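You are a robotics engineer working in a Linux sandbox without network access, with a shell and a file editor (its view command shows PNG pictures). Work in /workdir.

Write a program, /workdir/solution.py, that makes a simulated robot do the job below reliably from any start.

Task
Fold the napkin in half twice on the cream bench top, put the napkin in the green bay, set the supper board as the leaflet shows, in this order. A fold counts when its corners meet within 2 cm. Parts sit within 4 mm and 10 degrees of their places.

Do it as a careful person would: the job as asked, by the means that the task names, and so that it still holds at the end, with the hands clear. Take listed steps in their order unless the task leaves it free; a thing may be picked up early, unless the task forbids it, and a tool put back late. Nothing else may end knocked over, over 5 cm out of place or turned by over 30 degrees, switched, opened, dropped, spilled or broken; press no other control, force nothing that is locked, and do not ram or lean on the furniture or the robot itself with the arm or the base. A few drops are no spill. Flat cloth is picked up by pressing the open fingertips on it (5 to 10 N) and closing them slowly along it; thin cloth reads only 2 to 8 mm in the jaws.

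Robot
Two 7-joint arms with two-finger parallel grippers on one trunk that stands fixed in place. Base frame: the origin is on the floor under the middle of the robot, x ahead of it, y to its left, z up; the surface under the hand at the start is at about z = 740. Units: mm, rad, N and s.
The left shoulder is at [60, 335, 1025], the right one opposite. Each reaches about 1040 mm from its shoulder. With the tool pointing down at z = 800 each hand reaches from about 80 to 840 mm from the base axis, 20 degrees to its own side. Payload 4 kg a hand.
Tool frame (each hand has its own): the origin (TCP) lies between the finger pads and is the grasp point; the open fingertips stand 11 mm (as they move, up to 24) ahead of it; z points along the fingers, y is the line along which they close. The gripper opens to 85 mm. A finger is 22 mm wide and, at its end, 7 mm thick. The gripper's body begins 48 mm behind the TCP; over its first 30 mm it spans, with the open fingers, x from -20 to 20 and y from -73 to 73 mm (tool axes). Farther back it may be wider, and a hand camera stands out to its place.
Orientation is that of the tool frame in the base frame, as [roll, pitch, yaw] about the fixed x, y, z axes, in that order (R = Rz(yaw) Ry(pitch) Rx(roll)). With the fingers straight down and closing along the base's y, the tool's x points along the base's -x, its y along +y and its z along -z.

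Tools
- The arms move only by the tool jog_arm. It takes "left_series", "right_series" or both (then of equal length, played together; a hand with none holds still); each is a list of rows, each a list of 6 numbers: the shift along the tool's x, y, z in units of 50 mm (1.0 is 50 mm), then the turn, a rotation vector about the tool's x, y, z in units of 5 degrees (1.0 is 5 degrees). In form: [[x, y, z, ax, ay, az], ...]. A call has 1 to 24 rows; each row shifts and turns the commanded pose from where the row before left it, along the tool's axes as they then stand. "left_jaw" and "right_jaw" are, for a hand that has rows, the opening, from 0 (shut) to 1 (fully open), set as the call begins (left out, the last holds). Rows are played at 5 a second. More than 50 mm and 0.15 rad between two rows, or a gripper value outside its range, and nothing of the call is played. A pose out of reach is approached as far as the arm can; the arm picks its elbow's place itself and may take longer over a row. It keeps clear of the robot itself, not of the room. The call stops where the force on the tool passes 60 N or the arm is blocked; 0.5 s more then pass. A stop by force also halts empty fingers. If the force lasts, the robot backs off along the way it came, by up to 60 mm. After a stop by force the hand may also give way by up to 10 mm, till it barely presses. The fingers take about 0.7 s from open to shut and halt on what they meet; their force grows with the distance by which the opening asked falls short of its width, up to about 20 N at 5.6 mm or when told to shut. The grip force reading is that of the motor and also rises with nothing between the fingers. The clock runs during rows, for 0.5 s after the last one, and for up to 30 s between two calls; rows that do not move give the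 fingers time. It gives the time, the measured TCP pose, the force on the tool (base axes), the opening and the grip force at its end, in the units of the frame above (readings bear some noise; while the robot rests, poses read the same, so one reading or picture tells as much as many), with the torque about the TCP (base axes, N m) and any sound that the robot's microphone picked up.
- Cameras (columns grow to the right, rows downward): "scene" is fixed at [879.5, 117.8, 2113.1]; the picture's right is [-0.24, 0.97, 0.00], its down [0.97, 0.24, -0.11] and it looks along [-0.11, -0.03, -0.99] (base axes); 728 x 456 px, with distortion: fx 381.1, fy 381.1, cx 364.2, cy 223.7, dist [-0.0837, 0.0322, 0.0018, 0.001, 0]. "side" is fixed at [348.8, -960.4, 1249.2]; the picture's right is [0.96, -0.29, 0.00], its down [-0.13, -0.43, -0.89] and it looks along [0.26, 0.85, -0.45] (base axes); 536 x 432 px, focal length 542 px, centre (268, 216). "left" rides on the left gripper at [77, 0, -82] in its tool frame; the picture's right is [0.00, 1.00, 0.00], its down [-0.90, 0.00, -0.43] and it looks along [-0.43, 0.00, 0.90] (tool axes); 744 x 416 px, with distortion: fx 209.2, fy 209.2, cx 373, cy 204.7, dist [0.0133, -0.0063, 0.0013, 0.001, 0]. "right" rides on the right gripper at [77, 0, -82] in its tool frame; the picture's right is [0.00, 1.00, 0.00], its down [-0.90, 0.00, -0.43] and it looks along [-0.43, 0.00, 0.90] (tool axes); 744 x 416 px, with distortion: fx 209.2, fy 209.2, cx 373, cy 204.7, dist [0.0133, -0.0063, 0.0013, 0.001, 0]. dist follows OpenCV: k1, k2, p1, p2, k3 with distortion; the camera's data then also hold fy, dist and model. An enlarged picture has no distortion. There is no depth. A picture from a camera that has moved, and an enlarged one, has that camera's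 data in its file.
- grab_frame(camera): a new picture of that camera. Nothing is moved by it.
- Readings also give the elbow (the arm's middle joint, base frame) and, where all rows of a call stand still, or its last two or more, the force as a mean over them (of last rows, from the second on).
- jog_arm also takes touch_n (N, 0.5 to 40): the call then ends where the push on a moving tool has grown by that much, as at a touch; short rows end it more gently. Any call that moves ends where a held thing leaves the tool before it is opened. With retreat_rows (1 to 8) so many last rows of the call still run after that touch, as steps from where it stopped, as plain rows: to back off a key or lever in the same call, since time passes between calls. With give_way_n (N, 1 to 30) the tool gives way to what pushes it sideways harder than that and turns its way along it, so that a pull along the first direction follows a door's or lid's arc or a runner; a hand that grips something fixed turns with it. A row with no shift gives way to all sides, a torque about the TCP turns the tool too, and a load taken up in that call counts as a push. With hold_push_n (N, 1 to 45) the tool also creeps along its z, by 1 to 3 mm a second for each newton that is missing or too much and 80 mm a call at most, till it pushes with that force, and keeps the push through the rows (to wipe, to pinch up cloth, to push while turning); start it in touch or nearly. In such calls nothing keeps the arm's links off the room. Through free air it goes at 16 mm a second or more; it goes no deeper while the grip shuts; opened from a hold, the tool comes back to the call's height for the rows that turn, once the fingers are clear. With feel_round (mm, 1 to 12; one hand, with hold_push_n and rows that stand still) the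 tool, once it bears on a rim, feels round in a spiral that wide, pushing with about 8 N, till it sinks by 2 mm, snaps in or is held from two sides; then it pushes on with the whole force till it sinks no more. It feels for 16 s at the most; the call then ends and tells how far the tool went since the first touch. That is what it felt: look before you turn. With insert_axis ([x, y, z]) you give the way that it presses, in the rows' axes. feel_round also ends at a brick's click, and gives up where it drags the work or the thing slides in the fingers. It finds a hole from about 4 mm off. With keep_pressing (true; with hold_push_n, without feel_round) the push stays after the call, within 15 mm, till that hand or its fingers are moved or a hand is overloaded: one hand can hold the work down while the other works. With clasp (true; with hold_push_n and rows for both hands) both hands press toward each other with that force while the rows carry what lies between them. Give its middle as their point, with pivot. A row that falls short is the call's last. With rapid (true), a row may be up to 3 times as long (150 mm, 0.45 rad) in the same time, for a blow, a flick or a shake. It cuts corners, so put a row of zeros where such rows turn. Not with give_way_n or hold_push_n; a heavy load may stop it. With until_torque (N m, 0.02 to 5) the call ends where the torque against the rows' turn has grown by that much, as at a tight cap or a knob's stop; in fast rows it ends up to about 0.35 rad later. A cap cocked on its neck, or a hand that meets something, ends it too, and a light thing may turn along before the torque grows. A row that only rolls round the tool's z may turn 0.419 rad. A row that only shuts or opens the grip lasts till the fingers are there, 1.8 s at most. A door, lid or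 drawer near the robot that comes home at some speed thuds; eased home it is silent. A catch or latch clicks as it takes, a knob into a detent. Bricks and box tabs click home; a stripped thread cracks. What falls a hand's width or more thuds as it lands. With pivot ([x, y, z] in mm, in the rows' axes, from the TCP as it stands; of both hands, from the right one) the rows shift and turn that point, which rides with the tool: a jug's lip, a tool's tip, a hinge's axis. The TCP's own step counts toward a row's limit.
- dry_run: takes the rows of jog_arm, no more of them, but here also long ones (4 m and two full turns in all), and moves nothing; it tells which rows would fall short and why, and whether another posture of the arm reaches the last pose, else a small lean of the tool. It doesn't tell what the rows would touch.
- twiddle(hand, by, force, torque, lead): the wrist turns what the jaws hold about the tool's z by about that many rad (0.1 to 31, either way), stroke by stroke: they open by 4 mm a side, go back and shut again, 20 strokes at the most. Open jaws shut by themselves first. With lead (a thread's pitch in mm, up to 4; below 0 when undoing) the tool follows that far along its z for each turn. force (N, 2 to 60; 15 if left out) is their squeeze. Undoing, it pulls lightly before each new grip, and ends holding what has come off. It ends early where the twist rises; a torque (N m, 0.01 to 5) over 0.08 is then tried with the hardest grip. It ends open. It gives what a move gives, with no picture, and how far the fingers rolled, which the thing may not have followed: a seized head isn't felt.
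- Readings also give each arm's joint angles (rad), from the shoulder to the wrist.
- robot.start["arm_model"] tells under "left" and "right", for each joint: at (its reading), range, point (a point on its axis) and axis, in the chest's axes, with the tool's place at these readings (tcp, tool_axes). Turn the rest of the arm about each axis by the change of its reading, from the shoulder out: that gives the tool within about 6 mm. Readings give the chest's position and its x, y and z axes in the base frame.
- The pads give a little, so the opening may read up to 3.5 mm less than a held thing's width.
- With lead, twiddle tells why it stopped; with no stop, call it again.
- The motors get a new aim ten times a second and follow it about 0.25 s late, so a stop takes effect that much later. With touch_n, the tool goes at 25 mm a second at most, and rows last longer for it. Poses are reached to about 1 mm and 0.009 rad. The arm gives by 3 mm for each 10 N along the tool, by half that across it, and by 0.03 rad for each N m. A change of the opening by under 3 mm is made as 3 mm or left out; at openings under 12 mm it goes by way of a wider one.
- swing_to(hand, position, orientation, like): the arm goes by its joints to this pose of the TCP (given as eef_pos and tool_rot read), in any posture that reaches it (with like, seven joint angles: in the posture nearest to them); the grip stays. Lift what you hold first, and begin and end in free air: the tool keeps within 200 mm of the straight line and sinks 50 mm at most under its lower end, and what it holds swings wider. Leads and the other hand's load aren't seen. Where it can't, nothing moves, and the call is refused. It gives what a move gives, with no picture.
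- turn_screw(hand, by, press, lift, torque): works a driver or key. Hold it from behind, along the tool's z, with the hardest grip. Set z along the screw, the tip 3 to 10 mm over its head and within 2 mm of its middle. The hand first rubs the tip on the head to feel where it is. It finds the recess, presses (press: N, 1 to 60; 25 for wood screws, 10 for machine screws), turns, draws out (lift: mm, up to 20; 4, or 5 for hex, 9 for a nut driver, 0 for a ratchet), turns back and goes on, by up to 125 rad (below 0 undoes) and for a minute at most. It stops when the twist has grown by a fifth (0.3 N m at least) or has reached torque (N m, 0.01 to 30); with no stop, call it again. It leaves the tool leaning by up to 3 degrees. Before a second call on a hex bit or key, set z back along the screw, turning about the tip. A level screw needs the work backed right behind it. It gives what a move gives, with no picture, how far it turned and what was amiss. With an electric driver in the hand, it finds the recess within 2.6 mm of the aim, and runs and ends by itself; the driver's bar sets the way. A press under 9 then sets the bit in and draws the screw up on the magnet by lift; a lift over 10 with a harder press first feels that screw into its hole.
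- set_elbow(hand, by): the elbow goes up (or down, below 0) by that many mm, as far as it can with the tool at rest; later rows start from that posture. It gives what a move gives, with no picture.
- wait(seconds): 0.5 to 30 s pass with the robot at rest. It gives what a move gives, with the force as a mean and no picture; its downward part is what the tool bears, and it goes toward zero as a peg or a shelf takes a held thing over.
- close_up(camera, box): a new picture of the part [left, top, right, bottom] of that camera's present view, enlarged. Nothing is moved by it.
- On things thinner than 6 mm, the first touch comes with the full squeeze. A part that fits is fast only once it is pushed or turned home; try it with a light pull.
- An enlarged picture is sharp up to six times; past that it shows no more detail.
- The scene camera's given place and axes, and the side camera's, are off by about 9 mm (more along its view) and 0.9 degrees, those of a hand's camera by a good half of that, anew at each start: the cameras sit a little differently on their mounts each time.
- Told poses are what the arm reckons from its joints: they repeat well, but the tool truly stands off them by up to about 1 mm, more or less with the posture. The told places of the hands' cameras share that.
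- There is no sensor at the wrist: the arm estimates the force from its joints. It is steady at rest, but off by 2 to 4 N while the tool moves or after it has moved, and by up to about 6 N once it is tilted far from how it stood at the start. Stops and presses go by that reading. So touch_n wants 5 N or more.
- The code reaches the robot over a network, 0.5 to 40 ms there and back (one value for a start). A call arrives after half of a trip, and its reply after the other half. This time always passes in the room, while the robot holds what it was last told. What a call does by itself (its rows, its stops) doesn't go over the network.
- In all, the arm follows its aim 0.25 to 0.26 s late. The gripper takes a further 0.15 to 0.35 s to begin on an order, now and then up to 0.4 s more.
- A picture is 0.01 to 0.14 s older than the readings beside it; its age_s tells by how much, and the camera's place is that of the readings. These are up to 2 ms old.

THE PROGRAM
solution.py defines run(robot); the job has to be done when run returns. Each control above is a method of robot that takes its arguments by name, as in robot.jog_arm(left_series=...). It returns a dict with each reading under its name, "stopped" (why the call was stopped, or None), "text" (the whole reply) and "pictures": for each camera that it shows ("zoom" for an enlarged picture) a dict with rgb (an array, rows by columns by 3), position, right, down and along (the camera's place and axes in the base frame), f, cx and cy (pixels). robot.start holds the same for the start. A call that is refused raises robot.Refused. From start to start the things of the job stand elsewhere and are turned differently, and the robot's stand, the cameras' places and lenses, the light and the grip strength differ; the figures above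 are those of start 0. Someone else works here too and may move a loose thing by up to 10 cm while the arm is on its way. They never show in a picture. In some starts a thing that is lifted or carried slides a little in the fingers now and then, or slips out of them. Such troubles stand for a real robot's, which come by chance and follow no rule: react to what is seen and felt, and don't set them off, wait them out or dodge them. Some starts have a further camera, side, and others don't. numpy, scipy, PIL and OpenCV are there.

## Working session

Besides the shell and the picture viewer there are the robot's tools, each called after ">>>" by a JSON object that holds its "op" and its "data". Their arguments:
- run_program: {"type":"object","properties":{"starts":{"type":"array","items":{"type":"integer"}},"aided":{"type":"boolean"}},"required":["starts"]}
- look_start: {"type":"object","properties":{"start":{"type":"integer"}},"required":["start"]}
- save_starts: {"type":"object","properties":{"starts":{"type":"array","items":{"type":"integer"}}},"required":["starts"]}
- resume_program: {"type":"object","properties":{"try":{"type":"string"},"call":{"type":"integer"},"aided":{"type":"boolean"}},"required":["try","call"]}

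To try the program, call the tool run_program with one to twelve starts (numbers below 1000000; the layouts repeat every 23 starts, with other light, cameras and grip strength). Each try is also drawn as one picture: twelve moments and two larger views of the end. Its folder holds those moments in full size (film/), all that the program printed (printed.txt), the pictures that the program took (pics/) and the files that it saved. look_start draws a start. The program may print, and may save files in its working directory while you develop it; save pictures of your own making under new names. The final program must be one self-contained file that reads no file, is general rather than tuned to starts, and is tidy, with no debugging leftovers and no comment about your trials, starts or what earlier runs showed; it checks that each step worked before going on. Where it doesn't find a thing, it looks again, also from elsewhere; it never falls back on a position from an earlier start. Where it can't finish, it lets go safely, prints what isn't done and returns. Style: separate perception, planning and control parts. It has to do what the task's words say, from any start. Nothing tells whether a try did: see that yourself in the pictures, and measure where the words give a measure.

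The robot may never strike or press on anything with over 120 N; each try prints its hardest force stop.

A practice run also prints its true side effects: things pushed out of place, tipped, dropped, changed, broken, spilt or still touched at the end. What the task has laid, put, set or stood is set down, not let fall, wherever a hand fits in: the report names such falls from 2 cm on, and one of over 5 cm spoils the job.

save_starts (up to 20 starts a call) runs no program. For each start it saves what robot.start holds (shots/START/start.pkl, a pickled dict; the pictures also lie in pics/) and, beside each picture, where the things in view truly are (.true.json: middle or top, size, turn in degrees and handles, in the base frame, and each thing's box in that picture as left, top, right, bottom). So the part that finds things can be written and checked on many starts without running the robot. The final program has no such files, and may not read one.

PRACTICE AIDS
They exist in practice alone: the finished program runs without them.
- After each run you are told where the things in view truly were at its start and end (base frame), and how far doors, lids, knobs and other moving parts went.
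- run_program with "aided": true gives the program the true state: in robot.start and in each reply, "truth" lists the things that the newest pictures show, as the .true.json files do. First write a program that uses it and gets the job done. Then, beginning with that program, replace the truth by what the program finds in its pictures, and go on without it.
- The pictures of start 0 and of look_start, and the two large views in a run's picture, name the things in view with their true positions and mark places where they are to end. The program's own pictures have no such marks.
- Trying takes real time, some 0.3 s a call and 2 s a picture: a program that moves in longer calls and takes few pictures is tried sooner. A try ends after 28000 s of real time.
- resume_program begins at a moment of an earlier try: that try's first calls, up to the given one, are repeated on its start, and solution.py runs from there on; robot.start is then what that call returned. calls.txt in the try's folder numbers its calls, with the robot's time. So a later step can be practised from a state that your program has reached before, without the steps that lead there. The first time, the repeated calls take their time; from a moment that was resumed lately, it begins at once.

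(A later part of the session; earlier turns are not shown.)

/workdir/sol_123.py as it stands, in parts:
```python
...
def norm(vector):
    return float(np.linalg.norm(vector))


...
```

>>> {"op": "run_program", "data": {"starts": [154,155,156,157,158,159,160,161,162,163,164,165]}}

```text
start 154: the program ran to its end; ended at 789 s after 546 calls; force stops 0; side effects: none; picture: runs/123_start154/film.png
truly, at the start (base frame, mm): napkin middle [653.0, 305.0, 755.0], its own corners [[686.0, 340.0, 740.0], [725.0, 260.0, 745.0], [661.0, 202.0, 741.0], [544.0, 399.0, 741.0]], 34% lying open; cream bench top top [840.0, 30.0, 740.0], turned -90.0 degrees; green bay top [730.0, -40.0, 752.0], turned -90.0 degrees; milk bottle middle [809.0, -423.0, 786.0], turned -115.0 degrees; candle holder middle [572.0, 5.0, 757.0], turned 126.0 degrees; clementine middle [555.0, -91.0, 760.0], turned -69.0 degrees; mince pie middle [566.0, -188.0, 751.0], turned 15.0 degrees; mince pie middle [564.0, -297.0, 751.0], turned -47.0 degrees; candle middle [573.0, -398.0, 766.0], turned 118.0 degrees; candle ring middle [577.0, 83.0, 744.0], turned 88.0 degrees; carrot middle [697.0, -406.0, 749.0], turned 31.0 degrees
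truly, at the end (base frame, mm): napkin middle [725.0, -47.0, 754.0], its own corners [[652.0, -124.0, 755.0], [653.0, -123.0, 759.0], [648.0, -123.0, 753.0], [647.0, -124.0, 755.0]], 27% lying open; cream bench top top [840.0, 30.0, 740.0], turned -90.0 degrees; green bay top [730.0, -40.0, 752.0], turned -90.0 degrees; milk bottle middle [798.0, -190.0, 798.0], turned -98.0 degrees; candle holder middle [798.0, -300.0, 769.0], turned 64.0 degrees; clementine middle [765.0, -245.0, 772.0], turned -87.0 degrees; mince pie middle [718.0, -300.0, 763.0], turned -18.0 degrees; mince pie middle [718.0, -189.0, 763.0], turned -90.0 degrees; candle middle [798.0, -301.0, 796.0], turned 129.0 degrees; candle ring middle [798.0, -301.0, 790.0], turned 32.0 degrees; carrot middle [652.0, -245.0, 761.0], turned -90.0 degrees

start 155: the program ran to its end; ended at 840 s after 586 calls; force stops 0; side effects: none; picture: runs/123_start155/film.png
truly, at the start (base frame, mm): napkin middle [644.0, 260.0, 755.0], its own corners [[670.0, 288.0, 741.0], [725.0, 228.0, 747.0], [664.0, 151.0, 741.0], [547.0, 359.0, 741.0]], 33% lying open; cream bench top top [840.0, -20.0, 740.0], turned -90.0 degrees; green bay top [730.0, -90.0, 752.0], turned -90.0 degrees; milk bottle middle [884.0, -475.0, 786.0], turned -41.0 degrees; candle holder middle [565.0, -53.0, 757.0], turned -102.0 degrees; clementine middle [572.0, 39.0, 760.0], turned -131.0 degrees; mince pie middle [616.0, -540.0, 751.0], turned 102.0 degrees; mince pie middle [782.0, -507.0, 751.0], turned 149.0 degrees; candle middle [552.0, -322.0, 766.0], turned -117.0 degrees; candle ring middle [542.0, -196.0, 744.0], turned -119.0 degrees; carrot middle [662.0, -458.0, 749.0], turned 9.0 degrees
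truly, at the end (base frame, mm): napkin middle [723.0, -96.0, 754.0], its own corners [[653.0, -175.0, 756.0], [648.0, -172.0, 758.0], [648.0, -174.0, 753.0], [648.0, -174.0, 754.0]], 26% lying open; cream bench top top [840.0, -20.0, 740.0], turned -90.0 degrees; green bay top [730.0, -90.0, 752.0], turned -90.0 degrees; milk bottle middle [797.0, -240.0, 798.0], turned -35.0 degrees; candle holder middle [798.0, -351.0, 769.0], turned -146.0 degrees; clementine middle [765.0, -295.0, 772.0], turned -162.0 degrees; mince pie middle [718.0, -351.0, 763.0], turned 125.0 degrees; mince pie middle [718.0, -240.0, 763.0], turned 123.0 degrees; candle middle [798.0, -351.0, 796.0], turned -117.0 degrees; candle ring middle [799.0, -352.0, 790.0], turned -149.0 degrees; carrot middle [652.0, -295.0, 761.0], turned -90.0 degrees; candle rest middle [555.0, -440.0, 748.0], turned -90.0 degrees

start 156: the program ran to its end; ended at 788 s after 547 calls; force stops 0; side effects: none; picture: runs/123_start156/film.png
truly, at the start (base frame, mm): napkin middle [682.0, 228.0, 756.0], its own corners [[714.0, 276.0, 741.0], [754.0, 191.0, 743.0], [693.0, 154.0, 741.0], [586.0, 336.0, 741.0]], 33% lying open; cream bench top top [840.0, -70.0, 740.0], turned -90.0 degrees; green bay top [730.0, -140.0, 752.0], turned -90.0 degrees; milk bottle middle [878.0, -549.0, 786.0], turned 5.0 degrees; candle holder middle [545.0, -153.0, 757.0], turned 11.0 degrees; clementine middle [553.0, -233.0, 760.0], turned -90.0 degrees; mince pie middle [537.0, -352.0, 751.0], turned -63.0 degrees; mince pie middle [782.0, -513.0, 751.0], turned 120.0 degrees; candle middle [610.0, -549.0, 766.0], turned -123.0 degrees; candle ring middle [545.0, 40.0, 744.0], turned 165.0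 degrees; carrot middle [656.0, -494.0, 749.0], turned 1.0 degrees; candle rest middle [555.0, -490.0, 748.0], turned -90.0 degrees; supper board middle [730.0, -240.0, 753.0], turned -90.0 degrees
truly, at the end (base frame, mm): napkin middle [725.0, -146.0, 754.0], its own corners [[655.0, -224.0, 755.0], [651.0, -222.0, 757.0], [650.0, -225.0, 753.0], [650.0, -223.0, 754.0]], 26% lying open; cream bench top top [840.0, -70.0, 740.0], turned -90.0 degrees; green bay top [730.0, -140.0, 752.0], turned -90.0 degrees; milk bottle middle [798.0, -291.0, 798.0], turned 16.0 degrees; candle holder middle [798.0, -401.0, 769.0], turned -26.0 degrees; clementine middle [765.0, -345.0, 772.0], turned -101.0 degrees; mince pie middle [718.0, -399.0, 763.0], turned -90.0 degrees; mince pie middle [718.0, -290.0, 763.0], turned 54.0 degrees; candle middle [798.0, -401.0, 796.0], turned -105.0 degrees; candle ring middle [798.0, -401.0, 790.0], turned 148.0 degrees; carrot middle [652.0, -345.0, 761.0], turned -90.0 degrees; candle rest middle [555.0, -490.0, 748.0], turned -90.0 degrees

start 157: the program ran to its end; ended at 821 s after 597 calls; force stops 0; side effects: none; picture: runs/123_start157/film.png
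truly, at the start (base frame, mm): napkin middle [673.0, -253.0, 755.0], its own corners [[713.0, -270.0, 741.0], [672.0, -335.0, 744.0], [583.0, -325.0, 741.0], [705.0, -115.0, 743.0]], 33% lying open; cream bench top top [615.0, -573.0, 740.0], turned -135.0 degrees; green bay top [488.0, -544.0, 752.0], turned -135.0 degrees; milk bottle middle [234.0, -914.0, 786.0], turned 90.0 degrees; candle holder middle [387.0, -404.0, 757.0], turned -137.0 degrees; clementine middle [302.0, -497.0, 760.0], turned -101.0 degrees; mince pie middle [97.0, -780.0, 751.0], turned -143.0 degrees; mince pie middle [205.0, -598.0, 751.0], turned -124.0 degrees; candle middle [335.0, -950.0, 766.0], turned -99.0 degrees; candle ring middle [519.0, -333.0, 744.0], turned 3.0 degrees; carrot middle [244.0, -808.0, 749.0], turned -32.0 degrees; candle rest middle [117.0, -668.0, 748.0], turned -135.0 degrees; supper board middle [417.0, -615.0, 753.0], turned -135.0 degrees; leaflet middle [608.0, -819.0, 873.0], turned -129.0 degrees
truly, at the end (base frame, mm): napkin middle [491.0, -535.0, 755.0], its own corners [[490.0, -428.0, 755.0], [489.0, -427.0, 753.0], [486.0, -426.0, 753.0], [495.0, -431.0, 762.0]], 26% lying open; cream bench top top [615.0, -573.0, 740.0], turned -135.0 degrees; green bay top [488.0, -544.0, 752.0], turned -135.0 degrees; milk bottle middle [430.0, -699.0, 798.0], turned 129.0 degrees; candle holder middle [351.0, -776.0, 769.0], turned 174.0 degrees; clementine middle [368.0, -714.0, 772.0], turned -116.0 degrees; mince pie middle [374.0, -642.0, 763.0], turned -134.0 degrees; mince pie middle [296.0, -719.0, 763.0], turned -135.0 degrees; candle middle [351.0, -775.0, 796.0], turned -52.0 degrees; candle ring middle [350.0, -775.0, 790.0], turned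 -77.0 degrees; carrot middle [286.0, -634.0, 761.0], turned -135.0 degrees; supper board middle [417.0, -615.0, 753.0], turned -135.0 degrees; candle rest middle [117.0, -668.0, 748.0], turned -135.0 degrees

start 158: the program ran to its end; ended at 733 s after 526 calls; force stops 0; side effects: none; picture: runs/123_start158/film.png
truly, at the start (base frame, mm): napkin middle [271.0, 755.0, 755.0], its own corners [[268.0, 787.0, 741.0], [343.0, 790.0, 741.0], [352.0, 726.0, 741.0], [134.0, 715.0, 741.0]], 34% lying open; cream bench top top [538.0, 650.0, 740.0], turned -45.0 degrees; green bay top [509.0, 523.0, 752.0], turned -45.0 degrees; milk bottle middle [853.0, 280.0, 786.0], turned -74.0 degrees; candle holder middle [394.0, 418.0, 757.0], turned -51.0 degrees; clementine middle [457.0, 303.0, 760.0], turned -57.0 degrees; mince pie middle [801.0, 138.0, 751.0], turned -145.0 degrees; mince pie middle [539.0, 239.0, 751.0], turned -28.0 degrees; candle middle [716.0, 117.0, 766.0], turned 134.0 degrees; candle ring middle [382.0, 347.0, 744.0], turned -43.0 degrees; carrot middle [766.0, 202.0, 749.0], turned 48.0 degrees; supper board middle [580.0, 452.0, 753.0], turned -45.0 degrees
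truly, at the end (base frame, mm): napkin middle [498.0, 526.0, 755.0], its own corners [[387.0, 521.0, 756.0], [394.0, 520.0, 756.0], [392.0, 523.0, 753.0], [389.0, 525.0, 754.0]], 26% lying open; cream bench top top [538.0, 650.0, 740.0], turned -45.0 degrees; green bay top [509.0, 523.0, 752.0], turned -45.0 degrees; milk bottle middle [663.0, 466.0, 798.0], turned -53.0 degrees; candle holder middle [740.0, 388.0, 769.0], turned -61.0 degrees; clementine middle [679.0, 403.0, 772.0], turned -42.0 degrees; mince pie middle [608.0, 408.0, 763.0], turned 171.0 degrees; mince pie middle [685.0, 332.0, 763.0], turned -46.0 degrees; candle middle [740.0, 387.0, 796.0], turned 177.0 degrees; candle ring middle [740.0, 387.0, 790.0], turned -42.0 degrees; carrot middle [600.0, 323.0, 761.0], turned -45.0 degrees

start 159: the program ran to its end; ended at 813 s after 565 calls; force stops 0; side effects: none; picture: runs/123_start159/film.png
truly, at the start (base frame, mm): napkin middle [695.0, 137.0, 754.0], its own corners [[722.0, 166.0, 741.0], [775.0, 111.0, 745.0], [711.0, 36.0, 741.0], [606.0, 233.0, 741.0]], 34% lying open; cream bench top top [840.0, -70.0, 740.0], turned -90.0 degrees; green bay top [730.0, -140.0, 752.0], turned -90.0 degrees; milk bottle middle [652.0, -563.0, 786.0], turned 104.0 degrees; candle holder middle [547.0, -152.0, 757.0], turned -178.0 degrees; clementine middle [540.0, -244.0, 760.0], turned 166.0 degrees; mince pie middle [570.0, -354.0, 751.0], turned 91.0 degrees; mince pie middle [782.0, -590.0, 751.0], turned 79.0 degrees; candle middle [887.0, -391.0, 766.0], turned 113.0 degrees; candle ring middle [546.0, -76.0, 744.0], turned 44.0 degrees; carrot middle [679.0, -498.0, 749.0], turned -3.0 degrees; candle rest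 middle [555.0, -490.0, 748.0], turned -90.0 degrees; supper board middle [730.0, -240.0, 753.0], turned -90.0 degrees
truly, at the end (base frame, mm): napkin middle [724.0, -134.0, 755.0], its own corners [[645.0, -62.0, 755.0], [648.0, -61.0, 756.0], [647.0, -58.0, 754.0], [648.0, -58.0, 755.0]], 26% lying open; cream bench top top [840.0, -70.0, 740.0], turned -90.0 degrees; green bay top [730.0, -140.0, 752.0], turned -90.0 degrees; milk bottle middle [798.0, -291.0, 798.0], turned 135.0 degrees; candle holder middle [797.0, -401.0, 769.0], turned 147.0 degrees; clementine middle [765.0, -345.0, 772.0], turned 153.0 degrees; mince pie middle [718.0, -400.0, 763.0], turned 127.0 degrees; mince pie middle [717.0, -291.0, 763.0], turned 54.0 degrees; candle middle [797.0, -401.0, 796.0], turned 111.0 degrees; candle ring middle [796.0, -401.0, 790.0], turned 28.0 degrees; carrot middle [653.0, -345.0, 762.0], turned -89.0 degrees; candle rest middle [555.0, -490.0, 748.0], turned -90.0 degrees

start 160: the program ran to its end; ended at 720 s after 499 calls; force stops 0; side effects: none; picture: runs/123_start160/film.png
truly, at the start (base frame, mm): napkin middle [679.0, 279.0, 755.0], its own corners [[693.0, 316.0, 741.0], [759.0, 264.0, 741.0], [729.0, 183.0, 741.0], [563.0, 349.0, 741.0]], 32% lying open; cream bench top top [840.0, 30.0, 740.0], turned -90.0 degrees; green bay top [730.0, -40.0, 752.0], turned -90.0 degrees; milk bottle middle [807.0, -398.0, 786.0], turned 10.0 degrees; candle holder middle [546.0, 18.0, 757.0], turned -20.0 degrees; clementine middle [564.0, -260.0, 760.0], turned 80.0 degrees; mince pie middle [555.0, -170.0, 751.0], turned -174.0 degrees; mince pie middle [547.0, -462.0, 751.0], turned 96.0 degrees; candle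 middle [886.0, -457.0, 766.0], turned 94.0 degrees; candle ring middle [577.0, 118.0, 744.0], turned 115.0 degrees; carrot middle [708.0, -403.0, 749.0], turned -2.0 degrees; candle rest middle [555.0, -390.0, 748.0], turned -90.0 degrees
truly, at the end (base frame, mm): napkin middle [727.0, -31.0, 754.0], its own corners [[647.0, 37.0, 757.0], [649.0, 43.0, 757.0], [652.0, 47.0, 753.0], [652.0, 46.0, 754.0]], 27% lying open; cream bench top top [840.0, 30.0, 740.0], turned -90.0 degrees; green bay top [730.0, -40.0, 752.0], turned -90.0 degrees; milk bottle middle [798.0, -190.0, 798.0], turned 28.0 degrees; candle holder middle [798.0, -300.0, 769.0], turned -68.0 degrees; clementine middle [765.0, -245.0, 772.0], turned 80.0 degrees; mince pie middle [718.0, -190.0, 763.0], turned 126.0 degrees; mince pie middle [717.0, -300.0, 763.0], turned 54.0 degrees; candle middle [798.0, -300.0, 796.0], turned 105.0 degrees; candle ring middle [798.0, -300.0, 790.0], turned 88.0 degrees; carrot middle [652.0, -244.0, 761.0], turned -90.0 degrees

start 161: the program ran to its end; ended at 717 s after 511 calls; force stops 0; side effects: none; picture: runs/123_start161/film.png
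truly, at the start (base frame, mm): napkin middle [689.0, 391.0, 754.0], its own corners [[719.0, 417.0, 740.0], [767.0, 352.0, 741.0], [667.0, 270.0, 744.0], [620.0, 516.0, 741.0]], 35% lying open; cream bench top top [840.0, 130.0, 740.0], turned -90.0 degrees; green bay top [730.0, 60.0, 752.0], turned -90.0 degrees; milk bottle middle [681.0, -400.0, 786.0], turned -165.0 degrees; candle holder middle [556.0, 103.0, 757.0], turned 154.0 degrees; clementine middle [570.0, 15.0, 760.0], turned -110.0 degrees; mince pie middle [563.0, -109.0, 751.0], turned -1.0 degrees; mince pie middle [565.0, -211.0, 751.0], turned -168.0 degrees; candle middle [641.0, -319.0, 766.0], turned 61.0 degrees; candle ring middle [579.0, 197.0, 744.0], turned -71.0 degrees; carrot middle [768.0, -303.0, 749.0], turned 20.0 degrees; candle rest middle [555.0, -290.0, 748.0], turned -90.0 degrees; supper board middle [730.0, -40.0, 753.0], turned -90.0 degrees
truly, at the end (base frame, mm): napkin middle [722.0, 68.0, 754.0], its own corners [[645.0, 138.0, 755.0], [646.0, 142.0, 756.0], [647.0, 147.0, 753.0], [646.0, 145.0, 754.0]], 26% lying open; cream bench top top [840.0, 130.0, 740.0], turned -90.0 degrees; green bay top [730.0, 60.0, 752.0], turned -90.0 degrees; milk bottle middle [798.0, -90.0, 798.0], turned -141.0 degrees; candle holder middle [798.0, -201.0, 769.0], turned 92.0 degrees; clementine middle [765.0, -145.0, 772.0], turned -128.0 degrees; mince pie middle [717.0, -200.0, 763.0], turned -17.0 degrees; mince pie middle [719.0, -90.0, 763.0], turned -89.0 degrees; candle middle [798.0, -201.0, 796.0], turned 72.0 degrees; candle ring middle [798.0, -201.0, 790.0], turned -88.0 degrees; carrot middle [652.0, -146.0, 761.0], turned -90.0 degrees

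start 162: the program ran to its end; ended at 774 s after 556 calls; force stops 0; side effects: none; picture: runs/123_start162/film.png
truly, at the start (base frame, mm): napkin middle [280.0, 704.0, 754.0], its own corners [[283.0, 758.0, 741.0], [367.0, 730.0, 750.0], [384.0, 621.0, 742.0], [143.0, 700.0, 741.0]], 36% lying open; cream bench top top [573.0, 615.0, 740.0], turned -45.0 degrees; green bay top [545.0, 488.0, 752.0], turned -45.0 degrees; milk bottle middle [797.0, 117.0, 786.0], turned 117.0 degrees; candle holder middle [438.0, 373.0, 757.0], turned 46.0 degrees; clementine middle [485.0, 300.0, 760.0], turned -23.0 degrees; mince pie middle [543.0, 239.0, 751.0], turned -53.0 degrees; mince pie middle [587.0, 159.0, 751.0], turned 54.0 degrees; candle middle [658.0, 185.0, 766.0], turned 51.0 degrees; candle ring middle [358.0, 395.0, 744.0], turned 169.0 degrees; carrot middle [764.0, 202.0, 749.0], turned 40.0 degrees; supper board middle [615.0, 417.0, 753.0], turned -45.0 degrees; candle rest middle [668.0, 117.0, 748.0], turned -45.0 degrees; leaflet middle [821.0, 586.0, 873.0], turned -53.0 degrees
truly, at the end (base frame, mm): napkin middle [533.0, 490.0, 754.0], its own corners [[427.0, 488.0, 755.0], [429.0, 489.0, 758.0], [428.0, 487.0, 753.0], [424.0, 489.0, 753.0]], 26% lying open; cream bench top top [573.0, 615.0, 740.0], turned -45.0 degrees; green bay top [545.0, 488.0, 752.0], turned -45.0 degrees; milk bottle middle [699.0, 430.0, 798.0], turned 143.0 degrees; candle holder middle [777.0, 352.0, 769.0], turned 45.0 degrees; clementine middle [714.0, 368.0, 772.0], turned -14.0 degrees; mince pie middle [642.0, 372.0, 763.0], turned -45.0 degrees; mince pie middle [720.0, 295.0, 763.0], turned 27.0 degrees; candle middle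 [777.0, 351.0, 796.0], turned 66.0 degrees; candle ring middle [776.0, 351.0, 790.0], turned 133.0 degrees; carrot middle [633.0, 287.0, 762.0], turned -44.0 degrees

start 163: the program ran to its end; ended at 820 s after 551 calls; force stops 0; side effects: none; picture: runs/123_start163/film.png
truly, at the start (base frame, mm): napkin middle [653.0, 288.0, 755.0], its own corners [[676.0, 315.0, 741.0], [737.0, 261.0, 741.0], [672.0, 187.0, 741.0], [540.0, 365.0, 741.0]], 32% lying open; cream bench top top [840.0, 30.0, 740.0], turned -90.0 degrees; green bay top [730.0, -40.0, 752.0], turned -90.0 degrees; milk bottle middle [766.0, -468.0, 786.0], turned -176.0 degrees; candle holder middle [545.0, -58.0, 757.0], turned -55.0 degrees; clementine middle [576.0, 104.0, 760.0], turned 109.0 degrees; mince pie middle [565.0, -148.0, 751.0], turned -52.0 degrees; mince pie middle [569.0, -241.0, 751.0], turned -81.0 degrees; candle middle [594.0, -491.0, 766.0], turned 140.0 degrees; candle ring middle [688.0, 112.0, 744.0], turned -69.0 degrees; carrot middle [694.0, -386.0, 749.0], turned -1.0 degrees; candle rest middle [555.0, -390.0, 748.0], turned -90.0 degrees; supper board middle [730.0, -140.0, 753.0], turned -90.0 degrees
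truly, at the end (base frame, mm): napkin middle [723.0, -45.0, 754.0], its own corners [[650.0, -123.0, 756.0], [650.0, -120.0, 757.0], [650.0, -124.0, 753.0], [648.0, -125.0, 754.0]], 26% lying open; cream bench top top [840.0, 30.0, 740.0], turned -90.0 degrees; green bay top [730.0, -40.0, 752.0], turned -90.0 degrees; milk bottle middle [798.0, -189.0, 798.0], turned -153.0 degrees; candle holder middle [798.0, -301.0, 769.0], turned -100.0 degrees; clementine middle [765.0, -246.0, 772.0], turned 72.0 degrees; mince pie middle [717.0, -300.0, 763.0], turned -90.0 degrees; mince pie middle [717.0, -191.0, 763.0], turned -163.0 degrees; candle middle [798.0, -302.0, 796.0], turned 156.0 degrees; candle ring middle [797.0, -302.0, 790.0], turned -90.0 degrees; carrot middle [651.0, -246.0, 761.0], turned -90.0 degrees

start 164: the program ran to its end; ended at 896 s after 575 calls; force stops 0; side effects: none; picture: runs/123_start164/film.png
truly, at the start (base frame, mm): napkin middle [642.0, 238.0, 754.0], its own corners [[662.0, 276.0, 741.0], [729.0, 235.0, 741.0], [664.0, 151.0, 741.0], [513.0, 302.0, 741.0]], 36% lying open; cream bench top top [840.0, -20.0, 740.0], turned -90.0 degrees; green bay top [730.0, -90.0, 752.0], turned -90.0 degrees; milk bottle middle [767.0, -539.0, 786.0], turned 11.0 degrees; candle holder middle [565.0, 82.0, 757.0], turned 68.0 degrees; clementine middle [542.0, -185.0, 760.0], turned -102.0 degrees; mince pie middle [561.0, -258.0, 751.0], turned -92.0 degrees; mince pie middle [555.0, -371.0, 751.0], turned -87.0 degrees; candle middle [657.0, -518.0, 766.0], turned 120.0 degrees; candle ring middle [580.0, -13.0, 744.0], turned -16.0 degrees; carrot middle [715.0, -464.0, 749.0], turned 7.0 degrees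; candle rest middle [555.0, -440.0, 748.0], turned -90.0 degrees; supper board middle [730.0, -190.0, 753.0], turned -90.0 degrees
truly, at the end (base frame, mm): napkin middle [722.0, -99.0, 755.0], its own corners [[648.0, -170.0, 755.0], [651.0, -177.0, 755.0], [645.0, -169.0, 754.0], [641.0, -171.0, 753.0]], 26% lying open; cream bench top top [840.0, -20.0, 740.0], turned -90.0 degrees; green bay top [730.0, -90.0, 752.0], turned -90.0 degrees; milk bottle middle [797.0, -240.0, 798.0], turned 35.0 degrees; candle holder middle [798.0, -351.0, 769.0], turned 13.0 degrees; clementine middle [765.0, -294.0, 773.0], turned -150.0 degrees; mince pie middle [718.0, -240.0, 763.0], turned -162.0 degrees; mince pie middle [717.0, -349.0, 763.0], turned -16.0 degrees; candle middle [797.0, -351.0, 796.0], turned 136.0 degrees; candle ring middle [798.0, -352.0, 790.0], turned -32.0 degrees; carrot middle [653.0, -295.0, 761.0], turned -90.0 degrees; candle rest middle [555.0, -440.0, 748.0], turned -90.0 degrees

start 165: the program ran to its end; ended at 764 s after 538 calls; force stops 0; side effects: none; picture: runs/123_start165/film.png
truly, at the start (base frame, mm): napkin middle [659.0, 286.0, 753.0], its own corners [[683.0, 293.0, 741.0], [741.0, 230.0, 741.0], [621.0, 135.0, 741.0], [571.0, 405.0, 741.0]], 40% lying open; cream bench top top [840.0, -20.0, 740.0], turned -90.0 degrees; green bay top [730.0, -90.0, 752.0], turned -90.0 degrees; milk bottle middle [618.0, -532.0, 786.0], turned -59.0 degrees; candle holder middle [546.0, -121.0, 757.0], turned -148.0 degrees; clementine middle [573.0, -230.0, 760.0], turned -22.0 degrees; mince pie middle [575.0, 68.0, 751.0], turned -61.0 degrees; mince pie middle [839.0, -514.0, 751.0], turned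 -5.0 degrees; candle middle [512.0, -244.0, 766.0], turned -45.0 degrees; candle ring middle [676.0, 72.0, 744.0], turned -100.0 degrees; carrot middle [679.0, -455.0, 749.0], turned -15.0 degrees; candle rest middle [555.0, -440.0, 748.0], turned -90.0 degrees; supper board middle [730.0, -190.0, 753.0], turned -90.0 degrees
truly, at the end (base frame, mm): napkin middle [726.0, -99.0, 755.0], its own corners [[651.0, -177.0, 753.0], [653.0, -173.0, 761.0], [649.0, -175.0, 753.0], [650.0, -175.0, 754.0]], 27% lying open; cream bench top top [840.0, -20.0, 740.0], turned -90.0 degrees; green bay top [730.0, -90.0, 752.0], turned -90.0 degrees; milk bottle middle [798.0, -239.0, 798.0], turned -36.0 degrees; candle holder middle [797.0, -351.0, 769.0], turned 177.0 degrees; clementine middle [765.0, -295.0, 772.0], turned -29.0 degrees; mince pie middle [718.0, -241.0, 763.0], turned -162.0 degrees; mince pie middle [719.0, -350.0, 763.0], turned -18.0 degrees; candle middle [797.0, -351.0, 796.0], turned -106.0 degrees; candle ring middle [796.0, -352.0, 790.0], turned -148.0 degrees; carrot middle [652.0, -296.0, 761.0], turned -90.0 degrees; candle rest middle [555.0, -440.0, 748.0], turned -90.0 degrees
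```

```bash
cd /workdir; for s in $(seq 154 165); do echo "$s: [$(cat runs/123_start$s/printed.txt)]"; done; ls runs/123_start154; python3 - <<'E'
import numpy as np
from itertools import combinations
D={
154:((730,-40),-90,[[652,-124,755],[653,-123,759],[648,-123,753],[647,-124,755]],(725,-47),[(798,-190),(798,-300),(765,-245),(718,-300),(718,-189),(798,-301),(798,-301),(652,-245)],-90),
155:((730,-90),-90,[[653,-175,756],[648,-172,758],[648,-174,753],[648,-174,754]],(723,-96),[(797,-240),(798,-351),(765,-295),(718,-351),(718,-240),(798,-351),(799,-352),(652,-295)],-90),
156:((730,-140),-90,[[655,-224,755],[651,-222,757],[650,-225,753],[650,-223,754]],(725,-146),[(798,-291),(798,-401),(765,-345),(718,-399),(718,-290),(798,-401),(798,-401),(652,-345)],-90),
157:((488,-544),-135,[[490,-428,755],[489,-427,753],[486,-426,753],[495,-431,762]],(491,-535),[(430,-699),(351,-776),(368,-714),(374,-642),(296,-719),(351,-775),(350,-775),(286,-634)],-135),
158:((509,523),-45,[[387,521,756],[394,520,756],[392,523,753],[389,525,754]],(498,526),[(663,466),(740,388),(679,403),(608,408),(685,332),(740,387),(740,387),(600,323)],-45),
159:((730,-140),-90,[[645,-62,755],[648,-61,756],[647,-58,754],[648,-58,755]],(724,-134),[(798,-291),(797,-401),(765,-345),(718,-400),(717,-291),(797,-401),(796,-401),(653,-345)],-89),
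160:((730,-40),-90,[[647,37,757],[649,43,757],[652,47,753],[652,46,754]],(727,-31),[(798,-190),(798,-300),(765,-245),(718,-190),(717,-300),(798,-300),(798,-300),(652,-244)],-90),
161:((730,60),-90,[[645,138,755],[646,142,756],[647,147,753],[646,145,754]],(722,68),[(798,-90),(798,-201),(765,-145),(717,-200),(719,-90),(798,-201),(798,-201),(652,-146)],-90),
162:((545,488),-45,[[427,488,755],[429,489,758],[428,487,753],[424,489,753]],(533,490),[(699,430),(777,352),(714,368),(642,372),(720,295),(777,351),(776,351),(633,287)],-44),
163:((730,-40),-90,[[650,-123,756],[650,-120,757],[650,-124,753],[648,-125,754]],(723,-45),[(798,-189),(798,-301),(765,-246),(717,-300),(717,-191),(798,-302),(797,-302),(651,-246)],-90),
164:((730,-90),-90,[[648,-170,755],[651,-177,755],[645,-169,754],[641,-171,753]],(722,-99),[(797,-240),(798,-351),(765,-294),(718,-240),(717,-349),(797,-351),(798,-352),(653,-295)],-90),
165:((730,-90),-90,[[651,-177,753],[653,-173,761],[649,-175,753],[650,-175,754]],(726,-99),[(798,-239),(797,-351),(765,-295),(718,-241),(719,-350),(797,-351),(796,-352),(652,-296)],-90)}
for s,(b,y,c,m,p,cy) in D.items():
    a=np.radians(y);R=np.array([[np.cos(a),-np.sin(a)],[np.sin(a),np.cos(a)]])
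    S=lambda u,v:np.array(b)+R@[u+100,v]
    seats=[[S(50,68)],[S(160,68)],[S(105,35)],[S(50,-12),S(160,-12)],[S(50,-12),S(160,-12)],[S(160,68)],[S(160,68)],[S(105,-78)]]
    e=[min(np.linalg.norm(np.array(q)-k) for k in ss) for q,ss in zip(p,seats)]
    g=max(np.linalg.norm(np.subtract(i,j)) for i,j in combinations(c,2))
    print(s,'gap',round(g,1),'napkin off',round(np.linalg.norm(np.subtract(m,b)),1),'parts',np.round(e,1),'carrot turn',cy-y)
E
```

```text
154: []
155: []
156: []
157: []
158: []
159: []
160: []
161: []
162: []
163: []
164: []
165: []
calls.txt
film
film.png
pics
printed.txt
solution.py
154 gap 7.8 napkin off 8.6 parts [0. 0. 0. 0. 1. 1. 1. 0.] carrot turn 0
155 gap 6.2 napkin off 9.2 parts [1.  1.  0.  1.  0.  1.  2.2 0. ] carrot turn 0
156 gap 5.5 napkin off 7.8 parts [1. 1. 0. 1. 0. 1. 1. 0.] carrot turn 0
157 gap 13.7 napkin off 9.5 parts [0.9 1.2 0.4 0.7 0.5 1.5 2.4 1.9] carrot turn 0
158 gap 7.3 napkin off 11.4 parts [1.  1.2 0.4 1.5 1.5 1.  1.  1.2] carrot turn 0
159 gap 5.0 napkin off 8.5 parts [1.  1.4 0.  0.  1.4 1.4 2.2 1. ] carrot turn 1
160 gap 11.9 napkin off 9.5 parts [0. 0. 0. 0. 1. 0. 0. 1.] carrot turn 0
161 gap 9.4 napkin off 11.3 parts [0. 1. 0. 1. 1. 1. 1. 1.] carrot turn 0
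162 gap 7.1 napkin off 12.2 parts [0.2 0.2 0.7 1.6 0.8 1.2 1.5 2. ] carrot turn 1
163 gap 6.2 napkin off 8.6 parts [1.  1.  1.  1.  1.4 2.  2.2 1.4] carrot turn 0
164 gap 11.8 napkin off 12.0 parts [1.  1.  1.  0.  1.4 1.4 2.  1. ] carrot turn 0
165 gap 9.2 napkin off 9.8 parts [1.  1.4 0.  1.  1.  1.4 2.8 1. ] carrot turn 0
```

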